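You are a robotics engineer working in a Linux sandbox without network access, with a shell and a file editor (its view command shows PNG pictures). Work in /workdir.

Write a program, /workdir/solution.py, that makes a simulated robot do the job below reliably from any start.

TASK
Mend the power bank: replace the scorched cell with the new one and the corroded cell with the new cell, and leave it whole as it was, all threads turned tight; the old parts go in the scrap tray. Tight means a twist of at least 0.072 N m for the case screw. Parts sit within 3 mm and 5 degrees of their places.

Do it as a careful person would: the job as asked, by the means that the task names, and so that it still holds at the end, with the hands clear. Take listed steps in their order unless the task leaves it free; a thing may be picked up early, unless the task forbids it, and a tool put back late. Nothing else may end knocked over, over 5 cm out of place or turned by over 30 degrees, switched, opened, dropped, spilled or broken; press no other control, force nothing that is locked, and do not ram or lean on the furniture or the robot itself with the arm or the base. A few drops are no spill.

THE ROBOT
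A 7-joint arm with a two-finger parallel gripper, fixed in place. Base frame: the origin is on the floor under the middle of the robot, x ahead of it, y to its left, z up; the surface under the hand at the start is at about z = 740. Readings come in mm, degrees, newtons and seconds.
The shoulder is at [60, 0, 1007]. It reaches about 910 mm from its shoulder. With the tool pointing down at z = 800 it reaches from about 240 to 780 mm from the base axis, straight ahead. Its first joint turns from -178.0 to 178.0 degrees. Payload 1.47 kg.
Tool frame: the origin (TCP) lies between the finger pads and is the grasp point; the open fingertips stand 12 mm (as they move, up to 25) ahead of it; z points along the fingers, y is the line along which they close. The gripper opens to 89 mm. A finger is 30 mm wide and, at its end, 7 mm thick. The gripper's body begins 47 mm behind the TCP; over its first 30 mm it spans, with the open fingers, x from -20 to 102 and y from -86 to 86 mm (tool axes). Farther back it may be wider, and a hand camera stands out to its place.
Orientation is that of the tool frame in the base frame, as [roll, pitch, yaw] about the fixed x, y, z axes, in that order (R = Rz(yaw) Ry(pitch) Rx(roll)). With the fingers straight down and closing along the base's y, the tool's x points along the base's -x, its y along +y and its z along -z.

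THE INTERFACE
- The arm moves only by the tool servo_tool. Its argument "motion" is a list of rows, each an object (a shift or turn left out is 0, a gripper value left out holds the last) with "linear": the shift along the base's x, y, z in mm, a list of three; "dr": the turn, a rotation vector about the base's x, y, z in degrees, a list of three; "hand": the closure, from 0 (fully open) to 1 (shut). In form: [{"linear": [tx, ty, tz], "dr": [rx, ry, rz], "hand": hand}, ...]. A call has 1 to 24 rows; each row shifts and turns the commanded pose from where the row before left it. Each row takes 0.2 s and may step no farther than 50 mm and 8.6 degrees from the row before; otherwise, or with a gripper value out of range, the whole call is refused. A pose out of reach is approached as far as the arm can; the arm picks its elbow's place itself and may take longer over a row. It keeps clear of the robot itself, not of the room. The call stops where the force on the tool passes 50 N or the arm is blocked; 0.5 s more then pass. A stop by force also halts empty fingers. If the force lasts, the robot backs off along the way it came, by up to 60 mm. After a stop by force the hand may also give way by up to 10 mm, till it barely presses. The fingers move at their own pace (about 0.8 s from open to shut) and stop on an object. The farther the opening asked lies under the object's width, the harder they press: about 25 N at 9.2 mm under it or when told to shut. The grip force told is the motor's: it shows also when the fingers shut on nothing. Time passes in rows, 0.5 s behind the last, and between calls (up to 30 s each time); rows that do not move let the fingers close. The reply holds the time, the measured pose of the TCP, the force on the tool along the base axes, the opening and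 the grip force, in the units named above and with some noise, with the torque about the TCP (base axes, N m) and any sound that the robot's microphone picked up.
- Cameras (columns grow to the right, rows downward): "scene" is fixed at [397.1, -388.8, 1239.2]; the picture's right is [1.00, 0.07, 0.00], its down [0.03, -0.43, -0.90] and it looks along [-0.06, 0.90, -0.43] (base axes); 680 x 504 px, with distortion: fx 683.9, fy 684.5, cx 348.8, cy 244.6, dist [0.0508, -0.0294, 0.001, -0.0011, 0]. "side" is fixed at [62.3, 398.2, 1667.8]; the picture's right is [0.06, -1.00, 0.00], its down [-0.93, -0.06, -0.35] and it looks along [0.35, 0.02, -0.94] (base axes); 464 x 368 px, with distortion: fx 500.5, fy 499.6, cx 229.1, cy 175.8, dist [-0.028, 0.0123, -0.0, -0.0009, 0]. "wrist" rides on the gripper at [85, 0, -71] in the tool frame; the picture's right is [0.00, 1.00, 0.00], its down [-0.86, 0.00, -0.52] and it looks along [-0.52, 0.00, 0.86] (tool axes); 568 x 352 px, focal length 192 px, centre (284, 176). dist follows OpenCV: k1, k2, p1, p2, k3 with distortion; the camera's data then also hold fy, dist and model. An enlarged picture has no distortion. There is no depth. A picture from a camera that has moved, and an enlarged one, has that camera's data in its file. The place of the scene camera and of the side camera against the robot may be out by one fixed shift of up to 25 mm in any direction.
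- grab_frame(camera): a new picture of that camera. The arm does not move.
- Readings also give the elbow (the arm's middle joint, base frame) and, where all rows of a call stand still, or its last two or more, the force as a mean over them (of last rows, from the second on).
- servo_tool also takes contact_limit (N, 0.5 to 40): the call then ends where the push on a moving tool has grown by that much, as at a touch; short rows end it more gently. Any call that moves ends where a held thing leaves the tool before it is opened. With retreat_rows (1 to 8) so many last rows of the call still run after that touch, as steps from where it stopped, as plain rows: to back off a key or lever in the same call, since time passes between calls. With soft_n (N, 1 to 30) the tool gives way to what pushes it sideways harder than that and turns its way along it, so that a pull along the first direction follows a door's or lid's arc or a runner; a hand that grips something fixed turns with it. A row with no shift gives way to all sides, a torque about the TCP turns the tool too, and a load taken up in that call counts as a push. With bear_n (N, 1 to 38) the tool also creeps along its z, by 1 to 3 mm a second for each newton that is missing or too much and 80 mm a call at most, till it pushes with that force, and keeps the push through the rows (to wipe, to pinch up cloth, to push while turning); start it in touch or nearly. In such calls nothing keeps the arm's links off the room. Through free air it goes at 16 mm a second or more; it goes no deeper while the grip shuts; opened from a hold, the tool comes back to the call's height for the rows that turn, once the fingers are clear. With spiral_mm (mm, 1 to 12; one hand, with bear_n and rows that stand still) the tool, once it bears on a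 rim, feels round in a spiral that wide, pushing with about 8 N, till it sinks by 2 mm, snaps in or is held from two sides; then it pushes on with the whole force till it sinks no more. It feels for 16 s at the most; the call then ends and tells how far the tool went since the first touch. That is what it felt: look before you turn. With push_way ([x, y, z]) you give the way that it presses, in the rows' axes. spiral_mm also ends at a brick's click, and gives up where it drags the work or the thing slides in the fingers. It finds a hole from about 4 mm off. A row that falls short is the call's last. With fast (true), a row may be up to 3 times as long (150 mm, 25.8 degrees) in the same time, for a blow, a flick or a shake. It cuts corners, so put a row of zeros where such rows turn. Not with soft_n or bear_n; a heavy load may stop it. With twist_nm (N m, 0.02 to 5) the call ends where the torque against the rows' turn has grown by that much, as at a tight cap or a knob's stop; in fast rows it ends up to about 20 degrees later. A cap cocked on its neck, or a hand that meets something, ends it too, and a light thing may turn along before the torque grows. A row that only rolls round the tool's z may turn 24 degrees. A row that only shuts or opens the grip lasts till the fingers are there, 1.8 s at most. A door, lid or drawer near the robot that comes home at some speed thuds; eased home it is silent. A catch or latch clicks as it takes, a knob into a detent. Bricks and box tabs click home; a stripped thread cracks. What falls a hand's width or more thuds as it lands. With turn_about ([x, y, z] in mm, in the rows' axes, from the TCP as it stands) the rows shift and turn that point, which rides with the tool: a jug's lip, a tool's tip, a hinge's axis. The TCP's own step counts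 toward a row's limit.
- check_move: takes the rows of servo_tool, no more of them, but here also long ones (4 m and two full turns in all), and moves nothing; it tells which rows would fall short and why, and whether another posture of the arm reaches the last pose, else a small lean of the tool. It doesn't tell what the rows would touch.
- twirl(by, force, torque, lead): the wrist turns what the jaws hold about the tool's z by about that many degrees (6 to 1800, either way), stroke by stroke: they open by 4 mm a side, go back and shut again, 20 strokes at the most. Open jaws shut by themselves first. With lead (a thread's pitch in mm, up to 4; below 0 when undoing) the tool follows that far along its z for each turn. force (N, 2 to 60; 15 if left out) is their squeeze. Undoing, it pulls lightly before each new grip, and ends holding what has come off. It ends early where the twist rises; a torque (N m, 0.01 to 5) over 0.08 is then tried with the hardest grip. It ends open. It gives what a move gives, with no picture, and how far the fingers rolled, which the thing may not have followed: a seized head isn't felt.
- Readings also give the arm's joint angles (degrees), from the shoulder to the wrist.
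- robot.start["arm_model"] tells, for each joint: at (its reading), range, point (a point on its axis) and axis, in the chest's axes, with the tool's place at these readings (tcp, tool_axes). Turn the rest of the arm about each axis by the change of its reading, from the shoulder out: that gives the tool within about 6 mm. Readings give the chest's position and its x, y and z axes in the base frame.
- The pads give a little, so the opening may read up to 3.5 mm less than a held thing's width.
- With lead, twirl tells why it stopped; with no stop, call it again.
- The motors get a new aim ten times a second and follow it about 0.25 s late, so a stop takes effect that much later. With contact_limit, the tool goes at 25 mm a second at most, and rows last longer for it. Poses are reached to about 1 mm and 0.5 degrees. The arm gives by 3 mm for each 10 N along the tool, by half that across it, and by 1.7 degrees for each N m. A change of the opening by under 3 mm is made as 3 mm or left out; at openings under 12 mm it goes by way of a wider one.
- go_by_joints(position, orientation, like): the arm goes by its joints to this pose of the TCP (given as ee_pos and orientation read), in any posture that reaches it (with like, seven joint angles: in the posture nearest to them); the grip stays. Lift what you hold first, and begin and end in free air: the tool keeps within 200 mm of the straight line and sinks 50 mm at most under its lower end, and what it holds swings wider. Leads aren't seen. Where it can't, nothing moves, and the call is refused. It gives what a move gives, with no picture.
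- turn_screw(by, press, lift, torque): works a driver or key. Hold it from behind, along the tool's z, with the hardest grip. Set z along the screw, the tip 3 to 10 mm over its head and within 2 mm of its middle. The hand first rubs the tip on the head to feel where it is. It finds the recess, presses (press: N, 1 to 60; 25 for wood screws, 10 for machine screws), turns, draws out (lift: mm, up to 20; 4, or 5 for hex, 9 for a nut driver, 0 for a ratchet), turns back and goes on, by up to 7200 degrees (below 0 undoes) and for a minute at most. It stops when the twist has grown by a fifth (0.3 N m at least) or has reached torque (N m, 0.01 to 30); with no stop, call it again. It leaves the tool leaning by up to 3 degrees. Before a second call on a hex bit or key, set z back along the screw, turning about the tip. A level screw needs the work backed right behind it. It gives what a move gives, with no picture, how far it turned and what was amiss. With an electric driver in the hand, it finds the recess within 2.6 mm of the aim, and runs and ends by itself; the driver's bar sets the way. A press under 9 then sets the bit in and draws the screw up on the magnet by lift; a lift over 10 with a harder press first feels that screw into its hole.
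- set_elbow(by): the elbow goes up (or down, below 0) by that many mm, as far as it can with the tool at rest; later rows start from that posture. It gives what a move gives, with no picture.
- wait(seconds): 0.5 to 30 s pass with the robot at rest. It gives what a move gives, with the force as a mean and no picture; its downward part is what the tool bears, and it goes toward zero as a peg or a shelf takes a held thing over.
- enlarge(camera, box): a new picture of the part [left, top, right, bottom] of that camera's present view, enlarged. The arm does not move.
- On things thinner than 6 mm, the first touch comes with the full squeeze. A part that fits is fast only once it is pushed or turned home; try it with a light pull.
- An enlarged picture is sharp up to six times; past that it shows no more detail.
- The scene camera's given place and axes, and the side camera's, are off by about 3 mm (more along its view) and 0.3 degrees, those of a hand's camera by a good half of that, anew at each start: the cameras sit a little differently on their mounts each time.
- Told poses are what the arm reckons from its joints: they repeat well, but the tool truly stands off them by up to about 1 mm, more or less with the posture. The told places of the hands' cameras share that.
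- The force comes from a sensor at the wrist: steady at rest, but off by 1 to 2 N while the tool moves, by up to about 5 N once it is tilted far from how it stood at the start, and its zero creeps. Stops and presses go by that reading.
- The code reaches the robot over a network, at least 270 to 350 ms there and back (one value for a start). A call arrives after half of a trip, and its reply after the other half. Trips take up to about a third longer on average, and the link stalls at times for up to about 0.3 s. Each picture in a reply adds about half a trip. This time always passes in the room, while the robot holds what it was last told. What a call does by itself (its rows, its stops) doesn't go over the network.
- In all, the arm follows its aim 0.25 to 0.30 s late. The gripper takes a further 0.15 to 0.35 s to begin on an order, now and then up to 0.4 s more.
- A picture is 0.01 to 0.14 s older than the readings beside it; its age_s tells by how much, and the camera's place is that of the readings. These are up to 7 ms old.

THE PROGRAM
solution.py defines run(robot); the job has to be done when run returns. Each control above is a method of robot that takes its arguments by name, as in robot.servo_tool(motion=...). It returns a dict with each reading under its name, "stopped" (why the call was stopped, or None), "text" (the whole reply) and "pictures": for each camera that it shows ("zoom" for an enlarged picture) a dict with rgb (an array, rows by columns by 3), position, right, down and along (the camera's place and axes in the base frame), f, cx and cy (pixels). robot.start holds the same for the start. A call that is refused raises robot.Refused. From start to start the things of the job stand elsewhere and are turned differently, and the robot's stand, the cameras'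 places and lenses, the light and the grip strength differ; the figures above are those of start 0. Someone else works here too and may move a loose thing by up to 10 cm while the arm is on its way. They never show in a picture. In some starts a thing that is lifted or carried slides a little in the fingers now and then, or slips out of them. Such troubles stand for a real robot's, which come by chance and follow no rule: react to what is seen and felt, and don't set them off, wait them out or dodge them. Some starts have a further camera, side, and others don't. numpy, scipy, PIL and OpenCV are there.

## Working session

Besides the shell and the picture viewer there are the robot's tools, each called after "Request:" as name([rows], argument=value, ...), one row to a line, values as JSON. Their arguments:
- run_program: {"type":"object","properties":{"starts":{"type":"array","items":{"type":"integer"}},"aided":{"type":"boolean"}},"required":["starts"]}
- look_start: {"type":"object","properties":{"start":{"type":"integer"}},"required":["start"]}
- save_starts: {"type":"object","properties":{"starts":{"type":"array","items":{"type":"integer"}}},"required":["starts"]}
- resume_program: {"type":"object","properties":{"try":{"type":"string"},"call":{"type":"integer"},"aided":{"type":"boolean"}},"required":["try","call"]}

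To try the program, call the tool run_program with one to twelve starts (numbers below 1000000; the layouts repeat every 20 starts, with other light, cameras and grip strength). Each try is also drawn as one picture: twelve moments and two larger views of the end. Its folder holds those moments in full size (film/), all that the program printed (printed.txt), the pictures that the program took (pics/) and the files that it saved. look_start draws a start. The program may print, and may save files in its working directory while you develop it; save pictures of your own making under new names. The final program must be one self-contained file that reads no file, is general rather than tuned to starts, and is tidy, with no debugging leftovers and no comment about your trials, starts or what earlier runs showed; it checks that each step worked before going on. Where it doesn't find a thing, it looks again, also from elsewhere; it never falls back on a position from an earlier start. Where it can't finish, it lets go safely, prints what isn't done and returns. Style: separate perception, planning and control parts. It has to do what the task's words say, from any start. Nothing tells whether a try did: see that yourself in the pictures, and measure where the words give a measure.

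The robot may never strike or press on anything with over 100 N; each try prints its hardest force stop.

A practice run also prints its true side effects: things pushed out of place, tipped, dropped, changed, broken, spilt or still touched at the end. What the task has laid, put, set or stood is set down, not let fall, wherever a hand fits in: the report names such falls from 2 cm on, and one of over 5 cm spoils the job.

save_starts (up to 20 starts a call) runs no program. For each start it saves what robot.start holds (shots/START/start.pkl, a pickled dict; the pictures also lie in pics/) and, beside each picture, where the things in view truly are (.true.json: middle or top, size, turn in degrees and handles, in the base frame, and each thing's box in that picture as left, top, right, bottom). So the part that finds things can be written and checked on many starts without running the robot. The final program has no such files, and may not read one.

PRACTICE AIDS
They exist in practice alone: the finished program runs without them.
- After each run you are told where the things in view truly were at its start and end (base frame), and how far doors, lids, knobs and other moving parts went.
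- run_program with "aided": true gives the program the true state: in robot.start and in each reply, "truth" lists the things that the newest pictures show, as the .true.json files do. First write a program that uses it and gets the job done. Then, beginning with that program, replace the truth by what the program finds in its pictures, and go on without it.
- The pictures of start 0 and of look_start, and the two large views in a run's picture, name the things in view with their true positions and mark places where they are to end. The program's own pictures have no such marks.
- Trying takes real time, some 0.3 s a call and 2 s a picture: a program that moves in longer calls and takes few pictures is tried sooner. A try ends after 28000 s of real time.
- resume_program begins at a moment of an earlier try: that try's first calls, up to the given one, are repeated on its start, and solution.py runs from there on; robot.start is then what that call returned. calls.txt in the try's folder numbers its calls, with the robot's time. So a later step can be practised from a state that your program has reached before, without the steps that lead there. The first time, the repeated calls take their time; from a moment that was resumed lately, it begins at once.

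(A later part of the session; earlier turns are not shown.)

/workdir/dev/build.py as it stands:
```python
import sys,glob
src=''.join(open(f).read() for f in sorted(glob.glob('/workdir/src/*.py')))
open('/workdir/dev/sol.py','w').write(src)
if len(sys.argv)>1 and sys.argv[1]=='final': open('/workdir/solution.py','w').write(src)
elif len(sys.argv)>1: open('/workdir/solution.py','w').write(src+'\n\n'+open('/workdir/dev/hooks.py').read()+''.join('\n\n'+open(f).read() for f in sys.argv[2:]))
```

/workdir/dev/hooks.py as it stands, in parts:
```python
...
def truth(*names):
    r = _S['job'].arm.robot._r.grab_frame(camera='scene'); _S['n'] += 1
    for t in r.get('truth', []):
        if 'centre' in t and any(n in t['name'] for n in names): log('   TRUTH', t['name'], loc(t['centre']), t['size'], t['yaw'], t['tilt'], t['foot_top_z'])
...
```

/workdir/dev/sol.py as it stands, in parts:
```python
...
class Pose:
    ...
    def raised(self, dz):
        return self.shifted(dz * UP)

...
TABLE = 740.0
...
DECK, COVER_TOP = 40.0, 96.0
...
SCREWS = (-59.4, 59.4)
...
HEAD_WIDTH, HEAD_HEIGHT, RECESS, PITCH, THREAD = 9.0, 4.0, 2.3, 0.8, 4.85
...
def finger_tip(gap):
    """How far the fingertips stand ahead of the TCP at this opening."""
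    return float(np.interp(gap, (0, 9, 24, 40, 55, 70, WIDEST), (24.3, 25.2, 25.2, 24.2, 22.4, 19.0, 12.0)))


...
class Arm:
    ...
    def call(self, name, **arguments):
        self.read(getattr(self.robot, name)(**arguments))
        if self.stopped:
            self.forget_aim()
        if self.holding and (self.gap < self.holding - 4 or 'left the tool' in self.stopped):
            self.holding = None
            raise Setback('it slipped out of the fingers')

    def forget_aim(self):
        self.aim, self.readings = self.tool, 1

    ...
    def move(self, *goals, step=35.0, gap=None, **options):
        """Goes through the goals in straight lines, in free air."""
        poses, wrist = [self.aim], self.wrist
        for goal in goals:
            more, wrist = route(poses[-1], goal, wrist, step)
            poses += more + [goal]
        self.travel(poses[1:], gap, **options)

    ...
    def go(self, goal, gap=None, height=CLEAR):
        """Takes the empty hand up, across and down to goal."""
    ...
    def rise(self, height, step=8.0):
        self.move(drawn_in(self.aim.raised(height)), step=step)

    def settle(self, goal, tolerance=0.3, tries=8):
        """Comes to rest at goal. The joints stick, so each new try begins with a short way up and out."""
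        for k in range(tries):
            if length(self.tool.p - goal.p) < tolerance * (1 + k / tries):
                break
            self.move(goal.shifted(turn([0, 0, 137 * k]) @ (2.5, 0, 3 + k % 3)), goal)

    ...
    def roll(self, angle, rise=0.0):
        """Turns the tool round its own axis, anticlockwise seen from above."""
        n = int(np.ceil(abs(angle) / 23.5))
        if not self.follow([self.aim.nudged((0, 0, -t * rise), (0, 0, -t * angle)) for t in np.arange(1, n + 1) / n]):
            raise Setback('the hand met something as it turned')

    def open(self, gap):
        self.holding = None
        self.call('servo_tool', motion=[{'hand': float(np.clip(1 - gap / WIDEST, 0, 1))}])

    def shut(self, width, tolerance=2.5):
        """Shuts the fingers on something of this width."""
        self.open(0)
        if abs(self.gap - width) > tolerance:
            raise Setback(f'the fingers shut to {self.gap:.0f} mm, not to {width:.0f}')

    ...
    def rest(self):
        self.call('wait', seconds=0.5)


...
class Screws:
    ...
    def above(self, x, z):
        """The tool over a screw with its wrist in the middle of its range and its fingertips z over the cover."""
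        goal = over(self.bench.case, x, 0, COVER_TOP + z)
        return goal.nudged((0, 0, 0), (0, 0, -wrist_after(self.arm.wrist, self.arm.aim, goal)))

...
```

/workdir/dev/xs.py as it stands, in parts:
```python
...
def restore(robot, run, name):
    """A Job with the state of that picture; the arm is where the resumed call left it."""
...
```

```bash
cd /workdir && grep -E "TORQUE|TRUTH case|text:|turn_screw|_run0|STOP" runs/044_start99/log.txt | grep -v "feel<" | cut -c1-330; echo ======; cat runs/045_start99/log.txt | cut -c1-330
```

```text
   TRUTH case screw [-59.87  -0.36  92.9 ] [9.0, 9.0, 14.0] -168.0 0 [826.0, 840.0]
   TRUTH case screw [58.93 -0.55 92.9 ] [9.0, 9.0, 14.0] -157.0 0 [826.0, 840.0]
TORQUE 0.03
#2 1074s  [-60.36  -0.01 178.4 ] y138.4 t[-0.9 -0.4] F [0.2 1.1 0.9] T [-0.177, 0.036, -0.04] g 33.5 28.0 q7 -50 q [23, 21, 1] STOP the twist has grown {'turned': 0.0}
   text: t: 1073.5 |  ...  21.4, 129.9, 0.8, 53.7, -50.0] | elbow: [76.9, 28.2, 1303.0] | chest position: [-0.2, 0.0, 1006.8] | chest axes: [[1.0, 0.0, 0.0], [0.0, 1.0, 0.0], [0.0, 0.0, 1.0]] | turned: 0.0 | stopped: the twist has grown
   TRUTH case screw [-59.86   1.05  92.9 ] [9.0, 9.0, 14.0] -177.0 0 [826.0, 840.0]
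   TRUTH case screw [58.93 -0.55 92.9 ] [9.0, 9.0, 14.0] -157.0 0 [826.0, 840.0]
TORQUE 0.05
#12 1107s  [-60.08   0.84 178.5 ] y127.9 t[-0.6  0.3] F [-0.1  0.6  1.1] T [-0.099, 0.0, -0.04] g 33.5 28.2 q7 -39 q [23, 21, 1] STOP the twist has grown {'turned': 3.0}
   text: t: 1106.8 |  ...  20.7, 129.1, 0.8, 54.6, -39.4] | elbow: [80.9, 29.1, 1303.0] | chest position: [-0.2, 0.0, 1006.8] | chest axes: [[1.0, 0.0, 0.0], [0.0, 1.0, 0.0], [0.0, 0.0, 1.0]] | turned: 3.0 | stopped: the twist has grown
   TRUTH case screw [-59.86   1.05  92.9 ] [9.0, 9.0, 14.0] 172.0 0 [826.0, 840.0]
   TRUTH case screw [58.93 -0.55 92.9 ] [9.0, 9.0, 14.0] -157.0 0 [826.0, 840.0]
TORQUE 0.072
#22 1144s  [-61.     0.91 178.5 ] y117.3 t[-1.2  0.5] F [-0.3  0.7  1.7] T [-0.141, -0.014, -0.04] g 33.5 27.7 q7 -28 q [24, 20, 0] STOP the twist has grown {'turned': 4.0}
   text: t: 1143.5 |  ...  20.3, 128.8, 0.0, 54.9, -28.0] | elbow: [81.1, 29.9, 1302.0] | chest position: [-0.2, 0.0, 1006.8] | chest axes: [[1.0, 0.0, 0.0], [0.0, 1.0, 0.0], [0.0, 0.0, 1.0]] | turned: 4.0 | stopped: the twist has grown
   TRUTH case screw [-59.86   1.05  92.9 ] [9.0, 9.0, 14.0] 161.0 0 [826.0, 840.0]
   TRUTH case screw [58.93 -0.55 92.9 ] [9.0, 9.0, 14.0] -157.0 0 [826.0, 840.0]
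TORQUE 0.1
#32 1178s  [-60.5    0.28 178.4 ] y106.9 t[-0.9  0.1] F [0.  1.  1.1] T [-0.141, 0.014, -0.05] g 33.5 27.7 q7 -18 q [24, 20, 0] STOP the twist has grown {'turned': 3.0}
   text: t: 1178.4 |  ...  19.8, 129.3, 0.5, 54.4, -18.2] | elbow: [79.9, 29.0, 1303.3] | chest position: [-0.2, 0.0, 1006.8] | chest axes: [[1.0, 0.0, 0.0], [0.0, 1.0, 0.0], [0.0, 0.0, 1.0]] | turned: 3.0 | stopped: the twist has grown
   TRUTH case screw [-59.16   0.35  92.9 ] [9.0, 9.0, 14.0] 152.0 0 [826.0, 840.0]
   TRUTH case screw [58.93 -0.55 92.9 ] [9.0, 9.0, 14.0] -157.0 0 [826.0, 840.0]
TORQUE 0.15
#43 1216s  [-60.15   0.77 178.5 ] y100.6 t[-0.7  0.5] F [0.1 1.2 2. ] T [-0.198, -0.014, -0.05] g 33.5 28.1 q7 -12 q [25, 19, 0] STOP the twist has grown {'turned': 3.0}
   text: t: 1215.6 |  ...  18.9, 128.9, 0.4, 54.8, -11.9] | elbow: [82.0, 29.1, 1302.0] | chest position: [-0.2, 0.0, 1006.8] | chest axes: [[1.0, 0.0, 0.0], [0.0, 1.0, 0.0], [0.0, 0.0, 1.0]] | turned: 3.0 | stopped: the twist has grown
   TRUTH case screw [-59.16   0.35  92.9 ] [9.0, 9.0, 14.0] 144.0 0 [826.0, 840.0]
   TRUTH case screw [58.93 -0.55 92.9 ] [9.0, 9.0, 14.0] -157.0 0 [826.0, 840.0]
TORQUE 0.2
#54 1254s  [-60.5    0.14 178.4 ] y88.3 t[-0.8  0. ] F [-0.1  1.5  1.2] T [-0.262, -0.007, -0.05] g 33.5 27.5 q7 0 q [25, 19, 0] STOP the twist has grown {'turned': 3.0}
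   text: t: 1254.5 |  ... 9, 18.8, 129.4, 0.5, 54.2, 0.5] | elbow: [80.0, 27.9, 1303.0] | chest position: [-0.2, 0.0, 1006.8] | chest axes: [[1.0, 0.0, 0.0], [0.0, 1.0, 0.0], [0.0, 0.0, 1.0]] | turned: 3.0 | stopped: the twist has grown
   TRUTH case screw [-59.16   0.35  92.9 ] [9.0, 9.0, 14.0] 134.0 0 [826.0, 840.0]
   TRUTH case screw [58.93 -0.55 92.9 ] [9.0, 9.0, 14.0] -157.0 0 [826.0, 840.0]
TORQUE 0.3
#67 1292s  [-60.93   1.13 178.4 ] y168.0 t[-1.4  0.1] F [-0.1  1.6  1.5] T [-0.283, 0.0, -0.05] g 33.5 27.9 q7 -78 q [29, 16, -1] STOP the twist has grown {'turned': 3.0}
   text: t: 1292.0 |  ... 15.6, 129.2, -0.6, 54.4, -78.2] | elbow: [81.0, 28.0, 1303.0] | chest position: [-0.2, 0.0, 1006.8] | chest axes: [[1.0, 0.0, 0.0], [0.0, 1.0, 0.0], [0.0, 0.0, 1.0]] | turned: 3.0 | stopped: the twist has grown
   TRUTH case screw [-59.16   0.35  92.9 ] [9.0, 9.0, 14.0] 124.0 0 [826.0, 840.0]
   TRUTH case screw [59.63  0.16 92.9 ] [9.0, 9.0, 14.0] -157.0 0 [826.0, 840.0]
TORQUE 0.45
#77 1323s  [-61.07   0.56 178.5 ] y154.8 t[-1.6 -0.1] F [0.  1.4 0.6] T [-0.233, 0.022, -0.05] g 33.5 28.0 q7 -65 q [28, 16, -1] STOP the twist has grown {'turned': 4.0}
   text: t: 1322.7 |  ... 16.3, 129.5, -0.7, 54.1, -64.9] | elbow: [80.0, 27.9, 1303.0] | chest position: [-0.2, 0.0, 1006.8] | chest axes: [[1.0, 0.0, 0.0], [0.0, 1.0, 0.0], [0.0, 0.0, 1.0]] | turned: 4.0 | stopped: the twist has grown
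   TRUTH case screw [-59.16   0.35  92.9 ] [9.0, 9.0, 14.0] 110.0 0 [826.0, 840.0]
   TRUTH case screw [59.63  0.16 92.9 ] [9.0, 9.0, 14.0] -157.0 0 [826.0, 840.0]
======
   TRUTH case screw [-59.87  -0.36  92.9 ] [9.0, 9.0, 14.0] -168.0 0 [826.0, 840.0]
   TRUTH case screw [58.93 -0.55 92.9 ] [9.0, 9.0, 14.0] -157.0 0 [826.0, 840.0]
   TRUTH stubby screwdriver [247.07  34.51  51.9 ] [95.0, 36.0, 33.0] -3.0 88 [743.0, 841.0]
#2 1002s go [ 58.79  -0.41 137.5 ] y74.7 t[0.4 0.1] F [-0.1  1.1  0.5] T [-0.141, 0.0, -0.03] g 16.1 0.0 q7 -1 q [16, 12, 0]  
#3 1004s  [ 58.86  -0.2  123.4 ] y74.2 t[-0.  -0.1] F [-0.1  1.3  0.7] T [-0.156, 0.0, -0.03] g 16.1 0.1 q7 0 q [17, 12, -1]  
#4 1005s  [ 58.86  -0.34 122.1 ] y74.2 t[-0.  -0.1] F [-0.2  1.1  0.5] T [-0.12, -0.007, -0.03] g 16.1 0.0 q7 0 q [17, 12, -1]  
#5 1007s settle [ 58.79  -0.27 121.3 ] y74.2 t[-0.  -0.1] F [0.  1.1 0.7] T [-0.141, 0.014, -0.03] g 16.1 0.1 q7 0 q [17, 12, -1]  
#6 1009s settle [ 58.79  -0.41 121.7 ] y74.2 t[-0.  -0.1] F [-0.4  1.2  0.5] T [-0.141, -0.028, -0.03] g 16.1 0.2 q7 0 q [17, 12, -1]  
#7 1018s  [ 59.    -0.48 121.3 ] y-45.8 t[0.1 0.5] F [-0.1  1.1  0.6] T [-0.141, 0.0, -0.03] g 14.8 0.0 q7 120 q [22, 7, -1]  {'fingers rolled': 120.0, 'strokes': 2}
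t: 1018.1
ee_pos: [455.1, 216.0, 861.4]
orientation: [179.6, -0.3, -90.7]
contact_force: [0.7, 0.9, 0.6]
mean force: [0.79, 0.86, 0.65]
ft_torque: [-0.1, 0.1, -0.03]
finger_gap: 14.8
grip_force: 0.0
joint angles: [21.7, 5.1, 7.0, 129.5, -1.0, 45.9, 120.1]
elbow: [129.8, 34.9, 1294.0]
chest position: [-0.2, 0.0, 1006.8]
chest axes: [[1.0, 0.0, 0.0], [0.0, 1.0, 0.0], [0.0, 0.0, 1.0]]
fingers rolled: 120.0
strokes: 2
   TRUTH case screw [-59.86   1.05  92.9 ] [9.0, 9.0, 14.0] -168.0 0 [826.0, 840.0]
   TRUTH case screw [58.93 -0.55 92.9 ] [9.0, 9.0, 14.0] -179.0 0 [826.0, 840.0]
   TRUTH stubby screwdriver [247.07  34.51  51.9 ] [95.0, 36.0, 33.0] -3.0 88 [743.0, 841.0]
#9 1036s  [ 59.42  -0.34 121.2 ] y-45.6 t[0.  0.1] F [0.1 1.1 0.6] T [-0.12, 0.036, -0.04] g 14.8 0.1 q7 120 q [21, 7, -1]  {'fingers rolled': 120.0, 'strokes': 2}
t: 1036.1
ee_pos: [455.5, 215.8, 861.3]
orientation: [179.9, -0.1, -90.5]
contact_force: [0.8, 0.7, 0.6]
mean force: [1.19, 0.72, 0.77]
ft_torque: [-0.06, 0.11, -0.04]
finger_gap: 14.8
grip_force: 0.1
joint angles: [21.4, 5.0, 7.3, 129.8, -0.9, 45.4, 119.8]
elbow: [130.2, 34.0, 1293.9]
chest position: [-0.2, 0.0, 1006.8]
chest axes: [[1.0, 0.0, 0.0], [0.0, 1.0, 0.0], [0.0, 0.0, 1.0]]
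fingers rolled: 120.0
strokes: 2
   TRUTH case screw [-59.16   0.35  92.9 ] [9.0, 9.0, 14.0] -168.0 0 [826.0, 840.0]
   TRUTH case screw [58.93 -0.55 92.9 ] [9.0, 9.0, 14.0] 180.0 0 [826.0, 840.0]
   TRUTH stubby screwdriver [247.07  34.51  51.9 ] [95.0, 36.0, 33.0] -3.0 88 [743.0, 841.0]
#11 1038s rise [ 59.35  -0.97 137.5 ] y-45.6 t[0.  0.1] F [-0.1  1.1  0.6] T [-0.127, 0.014, -0.04] g 14.8 0.0 q7 120 q [21, 7, -1]  
#12 1044s go [-59.94  -1.   137.4 ] y89.2 t[-0.2 -0.1] F [0.1 0.8 0.6] T [-0.085, 0.028, -0.04] g 14.8 0.0 q7 0 q [27, 17, 0]  
#13 1045s  [-60.22  -0.57 123.  ] y89.2 t[-0.1 -0.1] F [0.  1.  0.9] T [-0.106, 0.021, -0.04] g 14.8 0.1 q7 0 q [27, 17, -1]  
#14 1047s  [-60.22  -0.29 121.2 ] y89.2 t[-0.2 -0.1] F [0.1 0.6 1.1] T [-0.042, 0.028, -0.04] g 14.8 0.1 q7 0 q [27, 17, -1]  
#15 1048s settle [-60.15  -0.22 121.5 ] y89.2 t[-0.2 -0.1] F [0.2 1.1 0.8] T [-0.12, 0.036, -0.04] g 14.8 0.0 q7 0 q [27, 17, -1]  
#16 1058s  [-60.57   1.48 121.8 ] y-30.6 t[-0.1 -0.1] F [0.1 0.8 0.6] T [-0.085, 0.043, -0.03] g 14.8 0.1 q7 120 q [29, 15, -1]  {'fingers rolled': 120.0, 'strokes': 2}
t: 1058.5
ee_pos: [371.8, 301.8, 861.9]
orientation: [-179.9, 0.0, -75.5]
contact_force: [0.7, 0.5, 0.6]
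mean force: [0.75, 0.33, 0.33]
ft_torque: [-0.03, 0.09, -0.03]
finger_gap: 14.8
grip_force: 0.1
joint angles: [28.8, 1.9, 15.3, 133.6, -0.8, 44.5, 120.2]
elbow: [106.0, 41.0, 1298.1]
chest position: [-0.2, 0.0, 1006.8]
chest axes: [[1.0, 0.0, 0.0], [0.0, 1.0, 0.0], [0.0, 0.0, 1.0]]
fingers rolled: 120.0
strokes: 2
   TRUTH case screw [-59.86   1.05  92.9 ] [9.0, 9.0, 14.0] 178.0 0 [826.0, 840.0]
   TRUTH case screw [58.93 -0.55 92.9 ] [9.0, 9.0, 14.0] -180.0 0 [826.0, 840.0]
   TRUTH stubby screwdriver [247.07  34.51  51.9 ] [95.0, 36.0, 33.0] -3.0 88 [743.0, 841.0]
#18 1089s  [-60.64   0.56 121.2 ] y10.0 t[-0.1 -0. ] F [0.2 1.1 1. ] T [-0.113, 0.043, -0.04] g 14.8 0.0 q7 80 q [27, 17, -1] STOP the twist at the wrist rose to the torque asked for {'fingers rolled': 107.0, 'strokes': 3}
t: 1088.7
ee_pos: [371.1, 301.2, 861.3]
orientation: [-180.0, -0.1, -34.9]
contact_force: [0.9, 0.6, 1.0]
mean force: [0.82, 0.65, 0.96]
ft_torque: [-0.05, 0.11, -0.04]
finger_gap: 14.8
grip_force: 0.0
joint angles: [27.0, 1.9, 17.1, 133.7, -1.0, 44.4, 79.7]
elbow: [106.0, 41.0, 1298.1]
chest position: [-0.2, 0.0, 1006.8]
chest axes: [[1.0, 0.0, 0.0], [0.0, 1.0, 0.0], [0.0, 0.0, 1.0]]
fingers rolled: 107.0
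strokes: 3
stopped: the twist at the wrist rose to the torque asked for
   TRUTH case screw [-59.86   1.05  92.9 ] [9.0, 9.0, 14.0] 176.0 0 [826.0, 840.0]
   TRUTH case screw [59.63  0.16 92.9 ] [9.0, 9.0, 14.0] -180.0 0 [826.0, 840.0]
   TRUTH stubby screwdriver [247.07  34.51  51.9 ] [95.0, 36.0, 33.0] -3.0 88 [743.0, 841.0]
#20 1091s rise [-60.64   0.14 136.9 ] y10.1 t[-0.2 -0. ] F [0.1 1.1 0.6] T [-0.127, 0.043, -0.04] g 14.8 0.1 q7 79 q [27, 17, 0]  
END 1091.2
   part cover [412.9 258.1 808.1] [-0.61 -0.5  40.01] y-0.1 t[ 0. -0.]
   part board [413.5 257.9 823.6] [-0.08 -0.18 76.01] y0.3 t[-0. -0.]
   part cell [383.6 288.  782.6] [-42.44   0.04  10.  ] y-0.0 t[0. 0.]
   part scorched cell [237.8 436.2 774.6] [-250.4     2.08    2.  ] y-0.0 t[ 0. -0.]
   part cell [413.6 258.  782.6] [-0.04  0.03 10.  ] y-0.0 t[0. 0.]
   part corroded cell [256.6 397.7 774.6] [-209.85  -11.91    2.  ] y-0.0 t[ 0. -0.]
   part cell [443.7 228.1 782.6] [42.36  0.02 10.  ] y-0.0 t[0. 0.]
   part new cell [398.6 272.9 782.6] [-21.21  -0.02  10.01] y0.2 t[-0. -0.]
   part new cell [427.8 243.4 782.6] [20.31 -0.36 10.01] y0.2 t[-0. -0.]
   part screwdriver [610.1 100.8 792.1] [250.1   27.33   3.99] y89.9 t[0. 0.]
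```

```bash
cd /workdir && cat > dev/x10.py <<'EOF'
def _run0(robot):
    job = restore(robot, '043_start99', 66); arm, s, c = job.arm, job.screws, job.carrier
    truth('case screw')
    arm.call('turn_screw', by=720, press=10, lift=0, torque=0.02); arm.forget_aim()
    truth('case screw')
    arm.call('servo_tool', motion=[{}] * 4, bear_n=10); arm.forget_aim()
    for k in range(45):
        arm.call('servo_tool', motion=[{'dr': [0, 0, -3 if k < 25 else -6]}, {}, {}])
        truth('case screw')
EOF
python3 dev/build.py dev dev/xs.py dev/x10.py
```

```text
(no output)
```

Request:
resume_program(try="043_start99", call=453, aided=true)

```text
start 99: the program ran to its end; ended at 1167 s after 95 calls; force stops 0; side effects: pb driver is still touched; picture: runs/046_start99/film.png
truly, at the start (base frame, mm): lower case middle [414.0, 258.0, 789.0], turned -45.0 degrees; circuit board middle [414.0, 258.0, 824.0], turned -45.0 degrees; top cover middle [414.0, 258.0, 808.0], turned -45.0 degrees; cell middle [549.0, 83.0, 776.0], turned -45.0 degrees; cell middle [592.0, 40.0, 776.0], turned -45.0 degrees; case screw middle [372.0, 300.0, 833.0], turned -45.0 degrees; case screw middle [456.0, 216.0, 833.0], turned -45.0 degrees; scrap tray top [249.0, 417.0, 742.0], turned -65.0 degrees; stubby screwdriver middle [613.0, 108.0, 792.0], turned -3.0 degrees
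truly, at the end (base frame, mm): lower case middle [413.0, 258.0, 789.0], turned -45.0 degrees; circuit board middle [413.0, 258.0, 824.0], turned -45.0 degrees; top cover middle [414.0, 258.0, 808.0], turned -46.0 degrees; case screw middle [372.0, 301.0, 833.0], turned 33.0 degrees; case screw middle [455.0, 216.0, 833.0], turned -157.0 degrees; scorched cell middle [238.0, 436.0, 774.0], turned -45.0 degrees; corroded cell middle [257.0, 397.0, 774.0], turned -45.0 degrees; scrap tray top [249.0, 417.0, 742.0], turned -65.0 degrees; stubby screwdriver middle [373.0, 296.0, 885.0], turned -64.0 degrees; scrap tray middle [249.0, 417.0, 755.0], turned -65.0 degrees; leaflet middle [649.0, 459.0, 873.0], turned -64.0 degrees
```

```bash
cd /workdir && grep -vE "TRUTH case screw \[5|part " runs/046_start99/log.txt | awk '/^#/{printf "\n%s", substr($0,1,130)} /TRUTH/{printf "  => %s", $(NF-3)}' | cut -c1-170
```

```text
  => -168.0
#2 1072s  [-60.57   0.07 178.3 ] y139.9 t[-1.  -0.4] F [0.3 0.6 1.5] T [-0.134, 0.036, -0.04] g 33.5 27.8 q7 -51 q [23, 21, 1] STO  => -176.0
#4 1074s  [-60.5    0.98 178.6 ] y139.8 t[-1.  -0.3] F [-0.1 -1.8 10.3] T [-0.41, 0.057, -0.03] g 33.5 28.4 q7 -51 q [23, 21, 0]  
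#5 1076s  [-60.5    1.55 178.7 ] y137.1 t[-1.1 -0. ] F [-0.2 -1.6 10.8] T [-0.41, 0.057, 0.0] g 33.5 27.7 q7 -48 q [23, 22, 0]    => -176.0
#7 1078s  [-60.29   1.2  178.6 ] y133.8 t[-1.  0.] F [-0.8 -1.5 10.2] T [-0.353, 0.1, 0.02] g 33.5 28.3 q7 -45 q [23, 22, 0]    => -176.0
#9 1080s  [-60.29   1.48 178.6 ] y131.0 t[-1.   0.2] F [-0.1 -2.1 10.9] T [-0.368, 0.071, 0.07] g 33.5 27.6 q7 -42 q [22, 22, 0]    => -179.0
#11 1082s  [-60.57   0.77 178.6 ] y127.9 t[-1.2 -0.1] F [-0.3 -1.6  8.7] T [-0.346, 0.05, 0.09] g 33.5 27.7 q7 -39 q [22, 22, 0]    => 178.0
#13 1084s  [-60.64   0.99 178.5 ] y125.2 t[-1.2  0.1] F [-0.1 -1.3  9. ] T [-0.353, 0.071, 0.13] g 33.5 27.8 q7 -36 q [22, 22, 0]   => 176.0
#15 1086s  [-60.5    0.98 178.5 ] y122.2 t[-1.1  0.1] F [-0.1 -1.3  9.1] T [-0.332, 0.05, 0.14] g 33.5 27.6 q7 -33 q [22, 22, 0]    => 173.0
#17 1088s  [-60.57   1.2  178.5 ] y119.1 t[-1.1  0.4] F [ 0.1 -1.5  8.8] T [-0.29, 0.064, 0.15] g 33.5 28.1 q7 -30 q [22, 22, 0]    => 170.0
#19 1090s  [-60.43   1.06 178.5 ] y116.1 t[-1.   0.2] F [ 0.1 -1.2  8.7] T [-0.325, 0.043, 0.16] g 33.5 28.0 q7 -27 q [22, 22, 0]   => 167.0
#21 1092s  [-60.5    1.27 178.5 ] y113.5 t[-1.1  0.4] F [-0.  -1.3  8.8] T [-0.325, 0.043, 0.17] g 33.5 27.4 q7 -24 q [22, 22, 0]   => 164.0
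#23 1094s  [-60.5    1.27 178.5 ] y110.1 t[-1.   0.4] F [ 0.2 -1.2  8.8] T [-0.311, 0.057, 0.21] g 33.5 28.1 q7 -21 q [22, 22, 0]   => 161.0
#25 1096s  [-60.5    1.13 178.5 ] y107.4 t[-1.   0.4] F [-0.4 -0.1  8.3] T [-0.254, 0.071, 0.22] g 33.5 27.5 q7 -19 q [22, 22, 0]   => 158.0
#27 1098s  [-60.5    1.27 178.5 ] y104.1 t[-1.1  0.6] F [-0.3 -0.4  8.2] T [-0.24, 0.085, 0.24] g 33.5 27.8 q7 -15 q [22, 23, 0]    => 155.0
#29 1100s  [-60.5    1.27 178.5 ] y101.2 t[-1.   0.5] F [-0.4 -0.4  8.3] T [-0.226, 0.057, 0.27] g 33.5 28.4 q7 -12 q [22, 23, 0]   => 152.0
#31 1102s  [-60.57   1.2  178.5 ] y98.6 t[-1.1  0.4] F [-0.1 -0.4  8.3] T [-0.191, 0.092, 0.28] g 33.5 27.6 q7 -10 q [22, 23, 0]    => 149.0
#33 1105s  [-60.57   1.2  178.5 ] y95.4 t[-1.1  0.5] F [-0.2 -0.2  8.2] T [-0.219, 0.078, 0.29] g 33.5 27.7 q7 -6 q [21, 23, 0]    => 146.0
#35 1107s  [-60.57   1.2  178.5 ] y92.3 t[-1.1  0.5] F [-0.2 -0.2  8.4] T [-0.219, 0.078, 0.31] g 33.5 27.9 q7 -3 q [21, 23, 0]    => 143.0
#37 1109s  [-60.64   1.13 178.5 ] y89.6 t[-1.1  0.4] F [-0.2 -0.1  8.3] T [-0.24, 0.071, 0.33] g 33.5 28.5 q7 -1 q [21, 23, 0]    => 140.0
#39 1111s  [-60.64   1.13 178.5 ] y86.5 t[-1.1  0.4] F [-0.4 -0.1  8.3] T [-0.219, 0.05, 0.34] g 33.5 28.1 q7 2 q [21, 23, 0]    => 137.0
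#41 1113s  [-60.22   1.27 178.5 ] y83.6 t[-0.8  0.5] F [-0.  -0.3  8.1] T [-0.233, 0.078, 0.37] g 33.5 27.9 q7 5 q [21, 23, 1]    => 134.0
#43 1115s  [-60.29   1.2  178.5 ] y80.6 t[-0.8  0.4] F [-0.1 -0.6  8.3] T [-0.184, 0.071, 0.38] g 33.5 28.3 q7 8 q [21, 23, 1]    => 132.0
#45 1117s  [-60.5    0.98 178.5 ] y77.9 t[-1.   0.3] F [0.8 0.4 7.9] T [-0.156, -0.014, 0.39] g 33.5 27.9 q7 11 q [21, 23, 0]    => 129.0
#47 1119s  [-60.57   1.62 178.1 ] y74.5 t[-1.1  0.8] F [ 0.7 -0.3  7.7] T [-0.226, -0.028, 0.41] g 33.5 27.5 q7 15 q [21, 24, 0]    => 125.0
#49 1121s  [-60.15   2.04 178.2 ] y71.6 t[-0.7  1. ] F [ 0.1 -0.1  7.5] T [-0.24, -0.014, 0.44] g 33.5 28.4 q7 17 q [21, 23, 0]    => 123.0
#51 1123s  [-60.43   1.76 178.2 ] y68.9 t[-0.9  0.9] F [0.6 0.1 7.8] T [-0.24, -0.028, 0.45] g 33.5 27.7 q7 20 q [21, 24, 0]    => 120.0
#53 1125s  [-60.15   1.9  178.2 ] y65.8 t[-0.7  1. ] F [ 0.3 -0.1  7.6] T [-0.233, -0.007, 0.48] g 33.5 28.1 q7 23 q [21, 24, 1]    => 117.0
#55 1127s  [-60.64   1.41 178.3 ] y60.0 t[-0.9  0.7] F [0.5 0.1 7.6] T [-0.17, -0.07, 0.5] g 33.5 28.0 q7 29 q [20, 24, 0]    => 111.0
#57 1129s  [-60.15   1.9  178.3 ] y54.0 t[-0.4  0.9] F [ 0.4 -0.1  7.4] T [-0.212, -0.042, 0.54] g 33.5 27.8 q7 34 q [20, 24, 1]    => 105.0
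#59 1131s  [-60.5    1.55 178.3 ] y48.0 t[-0.7  0.7] F [1.  0.4 7.9] T [-0.219, -0.049, 0.56] g 33.5 28.1 q7 41 q [20, 24, 1]    => 99.0
#61 1133s  [-59.93   1.97 178.3 ] y42.0 t[-0.2  0.9] F [ 0.2 -0.4  7.6] T [-0.212, -0.042, 0.61] g 33.5 27.4 q7 46 q [20, 24, 1]    => 93.0
#63 1136s  [-60.22   1.83 178.2 ] y36.1 t[-0.3  0.8] F [0.8 0.2 7.4] T [-0.226, -0.07, 0.64] g 33.5 28.0 q7 52 q [20, 24, 1]    => 88.0
#65 1138s  [-60.29   1.76 178.2 ] y30.0 t[-0.2  0.8] F [ 0.5 -0.1  7.7] T [-0.177, -0.106, 0.69] g 33.5 27.9 q7 58 q [20, 24, 1]    => 82.0
#67 1140s  [-60.29   1.76 178.2 ] y24.3 t[-0.2  0.7] F [0.5 0.1 7.8] T [-0.184, -0.085, 0.7] g 33.5 28.3 q7 64 q [20, 24, 1]    => 76.0
#69 1142s  [-60.29   1.76 178.2 ] y18.2 t[0.1 0.7] F [0.8 0.1 7.8] T [-0.212, -0.028, 0.75] g 33.5 27.4 q7 70 q [19, 24, 2]    => 70.0
#71 1144s  [-60.36   1.69 178.2 ] y12.3 t[0.1 0.6] F [0.6 0.1 7.8] T [-0.156, -0.085, 0.79] g 34.1 28.1 q7 75 q [19, 25, 2]    => 65.0
#73 1146s  [-60.08   1.97 178.2 ] y6.5 t[0.4 0.7] F [ 0.3 -0.1  7.9] T [-0.191, -0.049, 0.83] g 34.1 28.1 q7 81 q [19, 25, 2]    => 59.0
#75 1148s  [-60.36   2.12 178.1 ] y0.5 t[0.6 0.6] F [0.3 0.1 7.8] T [-0.17, -0.056, 0.87] g 34.1 28.0 q7 86 q [19, 25, 2]    => 53.0
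#77 1150s  [-60.57   1.76 178.1 ] y-5.3 t[0.3 0.4] F [0.6 1.3 7.5] T [-0.035, -0.064, 0.89] g 34.1 27.5 q7 92 q [19, 25, 2]    => 48.0
#79 1152s  [-60.29   2.19 178.1 ] y-11.3 t[0.8 0.5] F [-0.1  1.3  7.4] T [-0.085, -0.085, 0.96] g 34.1 28.0 q7 98 q [18, 25, 3]    => 42.0
#81 1154s  [-60.57   2.47 177.9 ] y-17.5 t[0.6 0.6] F [0.6 0.8 7.3] T [-0.149, -0.078, 0.93] g 34.3 27.5 q7 104 q [18, 25, 2]    => 37.0
#83 1156s  [-60.78   1.98 177.8 ] y-23.6 t[0.9 0. ] F [0.1 1.6 7.6] T [-0.064, -0.021, 0.8] g 34.8 27.4 q7 110 q [18, 25, 3]    => 34.0
#85 1158s  [-60.78   2.26 177.4 ] y-29.9 t[0.9 0.2] F [-0.5  1.3  7.6] T [-0.05, -0.049, 0.66] g 35.6 27.6 q7 116 q [18, 25, 3]    => 34.0
#87 1160s  [-60.85   2.33 177.2 ] y-36.2 t[1. 0.] F [-0.5  2.3  5.4] T [-0.042, 0.0, 0.6] g 35.9 28.1 q7 122 q [18, 26, 3]    => 34.0
#89 1162s  [-60.43   2.05 177.  ] y-42.1 t[1.1 0.3] F [-0.4  1.7  5.8] T [-0.078, 0.007, 0.51] g 35.9 28.0 q7 128 q [18, 26, 3]    => 33.0
#91 1164s  [-60.43   1.9  177.  ] y-48.6 t[1.  0.1] F [-0.2  1.3  5.6] T [-0.085, 0.0, 0.33] g 35.6 28.3 q7 135 q [17, 26, 3]    => 33.0
#93 1166s  [-60.57   2.61 176.7 ] y-54.2 t[0.9 0. ] F [-0.1  1.2  5.8] T [-0.057, -0.056, 0.6] g 34.8 27.4 q7 141 q [17, 26, 3]    => 33.0
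```

```bash
cd /workdir && cat > dev/x10.py <<'EOF'
def _run0(robot):
    job = restore(robot, '043_start99', 63); arm, s, c = job.arm, job.screws, job.carrier
    truth('case screw')
    for x, level in ((SCREWS[1], 0.4), (SCREWS[0], 0.4)):
        goal = s.above(x, finger_tip(HEAD_WIDTH))
        arm.go(goal.raised(16), 16, COVER_TOP + TABLE + 12)
        arm.move(goal.raised(2.4), step=4, contact_limit=4); arm.move(goal.raised(level)); arm.settle(goal.raised(level))
        arm.roll(100); arm.rest()
        arm.shut(HEAD_WIDTH); arm.rest()
        for k in range(14):
            arm.call('servo_tool', motion=[{'dr': [0, 0, -5 if k < 10 else -20]}, {}, {}])
            truth('case screw')
        arm.rest(); arm.rest()
        arm.open(15); arm.rest(); arm.forget_aim()
        arm.rise(16, 5)
EOF
python3 dev/build.py dev dev/xs.py dev/x10.py; grep -h " shut<" runs/04[0-3]*/log.txt runs/03[5-9]*/log.txt | head -0; for d in runs/043_* runs/03[6-9]_* runs/04[0-2]_*; do echo -n "$(basename $d):"; grep "open<shut<twiddle" $d/log.txt | head -1 | sed -E 's/.* g ([0-9.]+) ([0-9.]+) .*/\1 \2/' | tr '\n' ' '; done
```

```text
043_start100:8.9 21.8 043_start101:8.8 27.9 043_start102:8.9 22.8 043_start103:8.8 27.3 043_start92:8.8 26.3 043_start93:8.8 21.7 043_start94:8.8 25.6 043_start95:8.7 27.3 043_start96:8.8 27.3 043_start97:8.8 20.9 043_start98:8.8 22.3 043_start99:8.8 27.9 036_start53:037_start56:038_start60:8.8 27.7 038_start61:8.7 27.6 038_start62:8.7 27.8 038_start63:8.8 24.7 038_start64:8.8 21.7 038_start65:8.8 25.7 038_start66:8.8 28.4 038_start67:8.7 28.5 038_start68:8.8 28.1 038_start69:8.7 27.8 038_start70:9.0 27.0 038_start71:8.9 24.1 039_start66:040_start71:041_start68:042_start72:9.0 27.8 042_start73:8.7 25.1 042_start74:8.8 27.6 042_start75:8.8 20.9 042_start76:8.8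 27.8 042_start77:8.9 27.5 042_start78:8.8 26.2 042_start79:8.9 27.8 042_start81:8.8 19.7 042_start86:8.8 22.9 042_start90:9.0 28.2 042_start91:8.7 28.3 grep: runs/039_start66/log.txt: No such file or directory
grep: runs/040_start71/log.txt: No such file or directory
grep: runs/041_start68/log.txt: No such file or directory
```

Request:
resume_program(try="043_start99", call=429, aided=true)

```text
start 99: the program ran to its end; ended at 1104 s after 87 calls; force stops 0; side effects: none; picture: runs/047_start99/film.png
truly, at the start (base frame, mm): lower case middle [414.0, 258.0, 789.0], turned -45.0 degrees; circuit board middle [414.0, 258.0, 824.0], turned -45.0 degrees; top cover middle [414.0, 258.0, 808.0], turned -45.0 degrees; cell middle [549.0, 83.0, 776.0], turned -45.0 degrees; cell middle [592.0, 40.0, 776.0], turned -45.0 degrees; case screw middle [372.0, 300.0, 833.0], turned -45.0 degrees; case screw middle [456.0, 216.0, 833.0], turned -45.0 degrees; scrap tray top [249.0, 417.0, 742.0], turned -65.0 degrees; stubby screwdriver middle [613.0, 108.0, 792.0], turned -3.0 degrees
truly, at the end (base frame, mm): lower case middle [413.0, 258.0, 789.0], turned -45.0 degrees; circuit board middle [413.0, 257.0, 824.0], turned -45.0 degrees; top cover middle [414.0, 257.0, 808.0], turned -45.0 degrees; case screw middle [371.0, 300.0, 833.0], turned -168.0 degrees; case screw middle [455.0, 216.0, 833.0], turned -178.0 degrees; scorched cell middle [238.0, 436.0, 774.0], turned -45.0 degrees; corroded cell middle [257.0, 397.0, 774.0], turned -45.0 degrees; scrap tray top [249.0, 417.0, 742.0], turned -65.0 degrees; scrap tray middle [249.0, 417.0, 755.0], turned -65.0 degrees; leaflet middle [649.0, 459.0, 873.0], turned -64.0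 degrees; stubby screwdriver middle [613.0, 108.0, 792.0], turned -3.0 degrees
```

```bash
cd /workdir && grep -vE "part " runs/047_start99/log.txt | awk '/^#/{printf "\n%s", substr($0,1,125)} /TRUTH/{printf "  => %s", $(NF-3)}' | cut -c1-170
```

```text
  => -168.0  => -157.0
#2 1001s go [ 58.64  -0.69 137.4 ] y74.7 t[0.4 0.1] F [-0.1  1.3  0.6] T [-0.149, -0.007, -0.04] g 16.1 0.0 q7 -1 q [16, 12, 
#3 1003s  [ 58.64  -0.83 124.2 ] y74.2 t[ 0. -0.] F [-0.2  1.2  0.6] T [-0.149, -0.021, -0.03] g 16.1 0.1 q7 0 q [17, 12, -1]
#4 1004s  [ 58.5   -0.41 121.2 ] y74.2 t[ 0. -0.] F [-0.1  1.1  0.7] T [-0.12, 0.007, -0.03] g 16.1 0.1 q7 0 q [17, 12, -1]  
#5 1006s settle [ 59.07  -0.12 122.3 ] y74.2 t[-0.  -0.1] F [-0.1  1.1  0.8] T [-0.12, 0.007, -0.03] g 16.1 0.0 q7 0 q [17, 1
#6 1008s settle [ 59.   -0.2 121.5] y74.2 t[-0.  -0.1] F [-0.3  1.3  0.6] T [-0.141, -0.014, -0.03] g 16.1 0.1 q7 0 q [17, 12
#7 1009s settle [ 58.79  -0.55 121.5 ] y74.2 t[ 0. -0.] F [-0.1  1.2  0.8] T [-0.148, 0.021, -0.03] g 16.1 0.0 q7 0 q [17, 12
#8 1011s roll [ 58.71  -0.48 121.8 ] y174.4 t[-0.  -0.1] F [-0.2  1.1  0.7] T [-0.12, -0.007, -0.04] g 16.1 0.0 q7 -99 q [12,
#9 1012s rest [ 58.79  -0.41 121.7 ] y174.1 t[-0.  -0.1] F [-0.2  1.1  0.5] T [-0.127, -0.014, -0.04] g 16.1 0.1 q7 -99 q [12
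#10 1014s open<shut [ 58.86  -0.34 121.7 ] y174.1 t[-0.  -0.1] F [-0.3  1.1  0.6] T [-0.113, -0.028, -0.03] g 8.8 27.8 q7 -99
#11 1016s rest [ 58.79  -0.41 121.7 ] y174.1 t[-0.  -0.1] F [-0.2  1.2  0.6] T [-0.106, -0.021, -0.03] g 8.8 27.2 q7 -99 q [1
#12 1017s  [ 58.86  -0.34 121.7 ] y169.6 t[-0.  -0.1] F [-0.2  1.5  1. ] T [-0.163, -0.007, -0.03] g 8.8 27.9 q7 -95 q [12, 1  => -168.0
#14 1019s  [ 58.86  -0.34 121.7 ] y164.4 t[-0.  -0.1] F [-0.1  1.3  0.5] T [-0.163, -0.007, -0.03] g 8.8 27.9 q7 -89 q [12, 1  => -168.0
#16 1021s  [ 58.79  -0.27 121.7 ] y159.4 t[-0.  -0.1] F [0.  1.4 0.6] T [-0.163, 0.007, -0.02] g 8.8 27.9 q7 -84 q [12, 16, -  => -168.0
#18 1023s  [ 58.71  -0.2  121.7 ] y154.4 t[-0.  -0.1] F [-0.3  1.1  0.7] T [-0.099, 0.0, -0.01] g 8.8 28.1 q7 -79 q [13, 16,   => -168.0
#20 1025s  [ 58.71  -0.2  121.7 ] y149.6 t[ 0.  -0.1] F [0.1 1.3 0.9] T [-0.141, 0.014, -0.02] g 8.8 27.8 q7 -75 q [13, 16, -  => -168.0
#22 1027s  [ 58.79  -0.12 121.7 ] y144.4 t[ 0.  -0.1] F [0.  1.  0.7] T [-0.106, -0.007, -0.03] g 8.8 27.6 q7 -69 q [13, 16,   => -168.0
#24 1029s  [ 58.79  -0.12 121.7 ] y139.6 t[ 0.  -0.1] F [0.1 1.1 0.8] T [-0.106, 0.007, -0.02] g 8.8 27.6 q7 -65 q [13, 15, -  => -168.0
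#26 1032s  [ 58.86  -0.05 121.7 ] y134.4 t[-0.  -0.1] F [0.3 1.1 0.7] T [-0.141, 0.043, -0.01] g 8.8 27.7 q7 -60 q [14, 15, -  => -168.0
#28 1034s  [ 58.79   0.02 121.7 ] y129.3 t[-0.  -0.1] F [-0.1  1.3  0.9] T [-0.156, -0.014, -0.01] g 8.8 28.2 q7 -54 q [14, 1  => -168.0  => -174.0
#30 1036s  [ 58.79   0.02 121.6 ] y124.5 t[-0.  -0.1] F [-0.2  1.2  0.7] T [-0.113, -0.014, -0.02] g 8.8 28.1 q7 -50 q [14, 1  => -168.0  => -175.0
#32 1038s  [ 58.93   0.16 121.5 ] y104.6 t[-0.1 -0.1] F [0.4 1.6 0.8] T [-0.113, 0.0, -0.04] g 8.8 28.0 q7 -30 q [15, 14, -2]  => -168.0  => -177.0
#34 1040s  [ 59.07  -0.12 121.5 ] y84.2 t[-0.2 -0.1] F [0.6 1.6 0.9] T [-0.12, -0.021, -0.06] g 8.8 27.7 q7 -9 q [16, 13, -2]  => -168.0
#36 1042s  [ 59.    -0.34 121.4 ] y64.2 t[-0.2 -0. ] F [0.3 1.  0.9] T [-0.099, 0.043, -0.03] g 8.8 28.0 q7 11 q [17, 12, -2]  => -168.0
#38 1044s  [ 59.07  -0.27 121.3 ] y44.1 t[-0.1  0. ] F [-0.1  1.2  0.7] T [-0.12, 0.036, -0.02] g 8.8 27.8 q7 31 q [18, 11, -  => -168.0
#40 1046s rest [ 59.14  -0.34 121.3 ] y44.1 t[-0.1  0. ] F [0.2 1.2 0.7] T [-0.12, 0.036, -0.04] g 8.8 27.0 q7 31 q [18, 11, 
#41 1047s rest [ 59.07  -0.27 121.3 ] y44.1 t[-0.1  0. ] F [0.1 1.3 0.8] T [-0.134, 0.021, -0.04] g 8.8 27.9 q7 31 q [18, 11,
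#42 1049s open [ 59.14  -0.34 121.3 ] y44.1 t[-0.1  0. ] F [0.1 1.  0.7] T [-0.106, 0.036, -0.04] g 14.8 0.1 q7 31 q [18, 11,
#43 1050s rest [ 59.14  -0.34 121.4 ] y44.1 t[-0.1  0. ] F [0.1 1.  0.7] T [-0.106, 0.05, -0.04] g 14.8 0.0 q7 31 q [18, 11, 
#44 1052s rise [ 58.93  -0.83 137.6 ] y44.1 t[-0.1  0. ] F [0.2 1.1 0.6] T [-0.113, 0.043, -0.04] g 14.8 0.0 q7 30 q [18, 11,
#45 1055s go [-60.57  -0.36 137.1 ] y90.0 t[-0.1  0.2] F [0.5 1.2 0.8] T [-0.148, 0.092, -0.03] g 14.8 0.1 q7 -1 q [25, 19, 0
#46 1056s  [-60.43  -0.5  123.2 ] y90.0 t[-0.1  0.2] F [0.3 1.1 0.5] T [-0.127, 0.057, -0.04] g 14.8 0.1 q7 0 q [25, 19, -1] 
#47 1058s  [-60.36  -0.29 121.2 ] y89.5 t[-0.1  0.2] F [0.1 1.1 0.7] T [-0.113, 0.028, -0.04] g 14.8 0.1 q7 0 q [25, 19, -1] 
#48 1060s settle [-60.22  -0.43 121.3 ] y89.5 t[-0.1  0.2] F [0.1 1.1 0.8] T [-0.127, 0.014, -0.04] g 14.8 0.0 q7 0 q [25, 19
#49 1061s settle [-60.29  -0.36 121.7 ] y89.5 t[-0.1  0.2] F [-0.1  0.9  0.6] T [-0.106, 0.007, -0.04] g 14.8 0.2 q7 0 q [25,
#50 1063s roll [-60.08  -0.29 121.7 ] y-170.2 t[-0.   0.2] F [-0.1  1.1  0.8] T [-0.127, 0.014, -0.03] g 14.8 0.0 q7 -100 q [
#51 1064s rest [-60.01  -0.08 122.2 ] y-170.3 t[-0.   0.2] F [0.1 1.  0.9] T [-0.113, 0.028, -0.04] g 14.8 0.0 q7 -100 q [23,
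#52 1066s open<shut [-60.08  -0.01 122.5 ] y-170.4 t[-0.   0.2] F [-0.4  1.1  1.6] T [-0.106, 0.021, -0.05] g 8.8 28.1 q7 -10
#53 1067s rest [-60.08  -0.01 122.5 ] y-170.3 t[-0.   0.2] F [-0.2  1.2  1.9] T [-0.106, 0.036, -0.04] g 8.8 28.0 q7 -100 q [
#54 1069s  [-60.01   0.63 124.  ] y-175.3 t[-0.  0.] F [-0.1  0.5  6.1] T [-0.113, 0.028, -0.04] g 0.0 22.0 q7 -95 q [23, 21,  => -168.0  => -178.0
#56 1071s  [-59.72   0.49 124.  ] y-179.9 t[ 0.  -0.1] F [-0.4  1.   4.9] T [-0.085, 0.071, -0.04] g 0.0 21.8 q7 -91 q [23, 2  => -168.0  => -178.0
#58 1073s  [-59.51   0.28 124.  ] y174.7 t[0.2 0.2] F [-0.6  1.4  4.6] T [-0.113, 0.085, -0.04] g 0.0 22.2 q7 -86 q [23, 21,   => -168.0  => -178.0
#60 1075s  [-59.65   0.42 123.9 ] y169.8 t[ 0.2 -0. ] F [0.6 1.1 5. ] T [-0.149, -0.021, -0.03] g 0.0 21.9 q7 -80 q [23, 21,   => -168.0  => -178.0
#62 1077s  [-59.44   0.35 124.  ] y164.9 t[ 0.2 -0.1] F [-0.4  1.3  5.1] T [-0.127, 0.071, -0.04] g 0.0 22.0 q7 -76 q [23, 21  => -168.0  => -178.0
#64 1079s  [-59.65   0.13 124.  ] y159.5 t[-0.1 -0.1] F [0.3 1.8 4.7] T [-0.092, 0.036, -0.04] g 0.0 21.9 q7 -70 q [23, 21, -  => -168.0  => -178.0
#66 1081s  [-59.51   0.56 123.9 ] y154.8 t[-0.  -0.1] F [-0.1  0.4  5.7] T [-0.134, 0.007, -0.04] g 0.0 21.6 q7 -65 q [23, 21  => -168.0  => -178.0
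#68 1083s  [-59.51   0.13 124.  ] y149.7 t[ 0.1 -0.3] F [0.1 2.2 4.4] T [-0.127, -0.014, -0.04] g 0.0 21.8 q7 -60 q [23, 21,   => -168.0  => -178.0
#70 1085s  [-59.58   0.21 124.  ] y144.8 t[ 0.1 -0.1] F [0.3 2.  4.5] T [-0.106, 0.036, -0.03] g 0.0 21.9 q7 -56 q [23, 20, -  => -168.0  => -178.0
#72 1087s  [-59.65   0.13 124.  ] y139.9 t[ 0.1 -0.3] F [0.4 2.3 4.8] T [-0.106, 0.036, -0.04] g 0.0 21.9 q7 -51 q [24, 20, -  => -168.0  => -178.0
#74 1089s  [-59.44   0.49 124.  ] y119.9 t[ 0.1 -0. ] F [0.6 2.  4.4] T [-0.092, 0.021, -0.04] g 0.0 21.9 q7 -31 q [24, 20, 0  => -168.0  => -178.0
#76 1092s  [-59.72   0.35 124.  ] y99.8 t[ 0.1 -0.4] F [1.1 1.3 4.7] T [-0.127, 0.0, -0.04] g 0.0 22.3 q7 -10 q [24, 20, -1]   => -168.0  => -178.0
#78 1094s  [-59.16   0.35 123.9 ] y79.9 t[ 0.2 -0.2] F [1.5 1.2 4.8] T [-0.12, 0.05, -0.04] g 0.0 21.8 q7 9 q [24, 20, 0]    => -168.0  => -178.0
#80 1096s  [-59.16   0.35 124.1 ] y59.7 t[ 0.4 -0.3] F [-0.1  1.3  1.7] T [-0.099, 0.014, -0.05] g 0.0 22.3 q7 29 q [25, 19,   => -168.0  => -178.0
#82 1098s rest [-59.23   0.42 124.1 ] y59.7 t[ 0.4 -0.3] F [0.2 0.9 1. ] T [-0.127, 0.028, -0.04] g 0.0 22.4 q7 29 q [25, 19,
#83 1099s rest [-59.23   0.42 124.1 ] y59.7 t[ 0.4 -0.3] F [0.  0.8 1. ] T [-0.12, 0.007, -0.04] g 0.0 22.5 q7 29 q [25, 19, 
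#84 1100s open [-59.16   0.35 124.  ] y59.7 t[ 0.4 -0.3] F [-0.2  1.1  0.8] T [-0.12, -0.007, -0.04] g 14.8 0.0 q7 29 q [25, 
#85 1102s rest [-59.23   0.42 124.1 ] y59.7 t[ 0.4 -0.3] F [-0.1  1.1  0.7] T [-0.113, 0.014, -0.04] g 14.8 0.0 q7 29 q [25, 
#86 1104s rise [-59.51   0.56 139.8 ] y59.7 t[ 0.4 -0.3] F [-0.1  0.9  0.5] T [-0.092, 0.007, -0.04] g 14.8 0.0 q7 28 q [24, 
```

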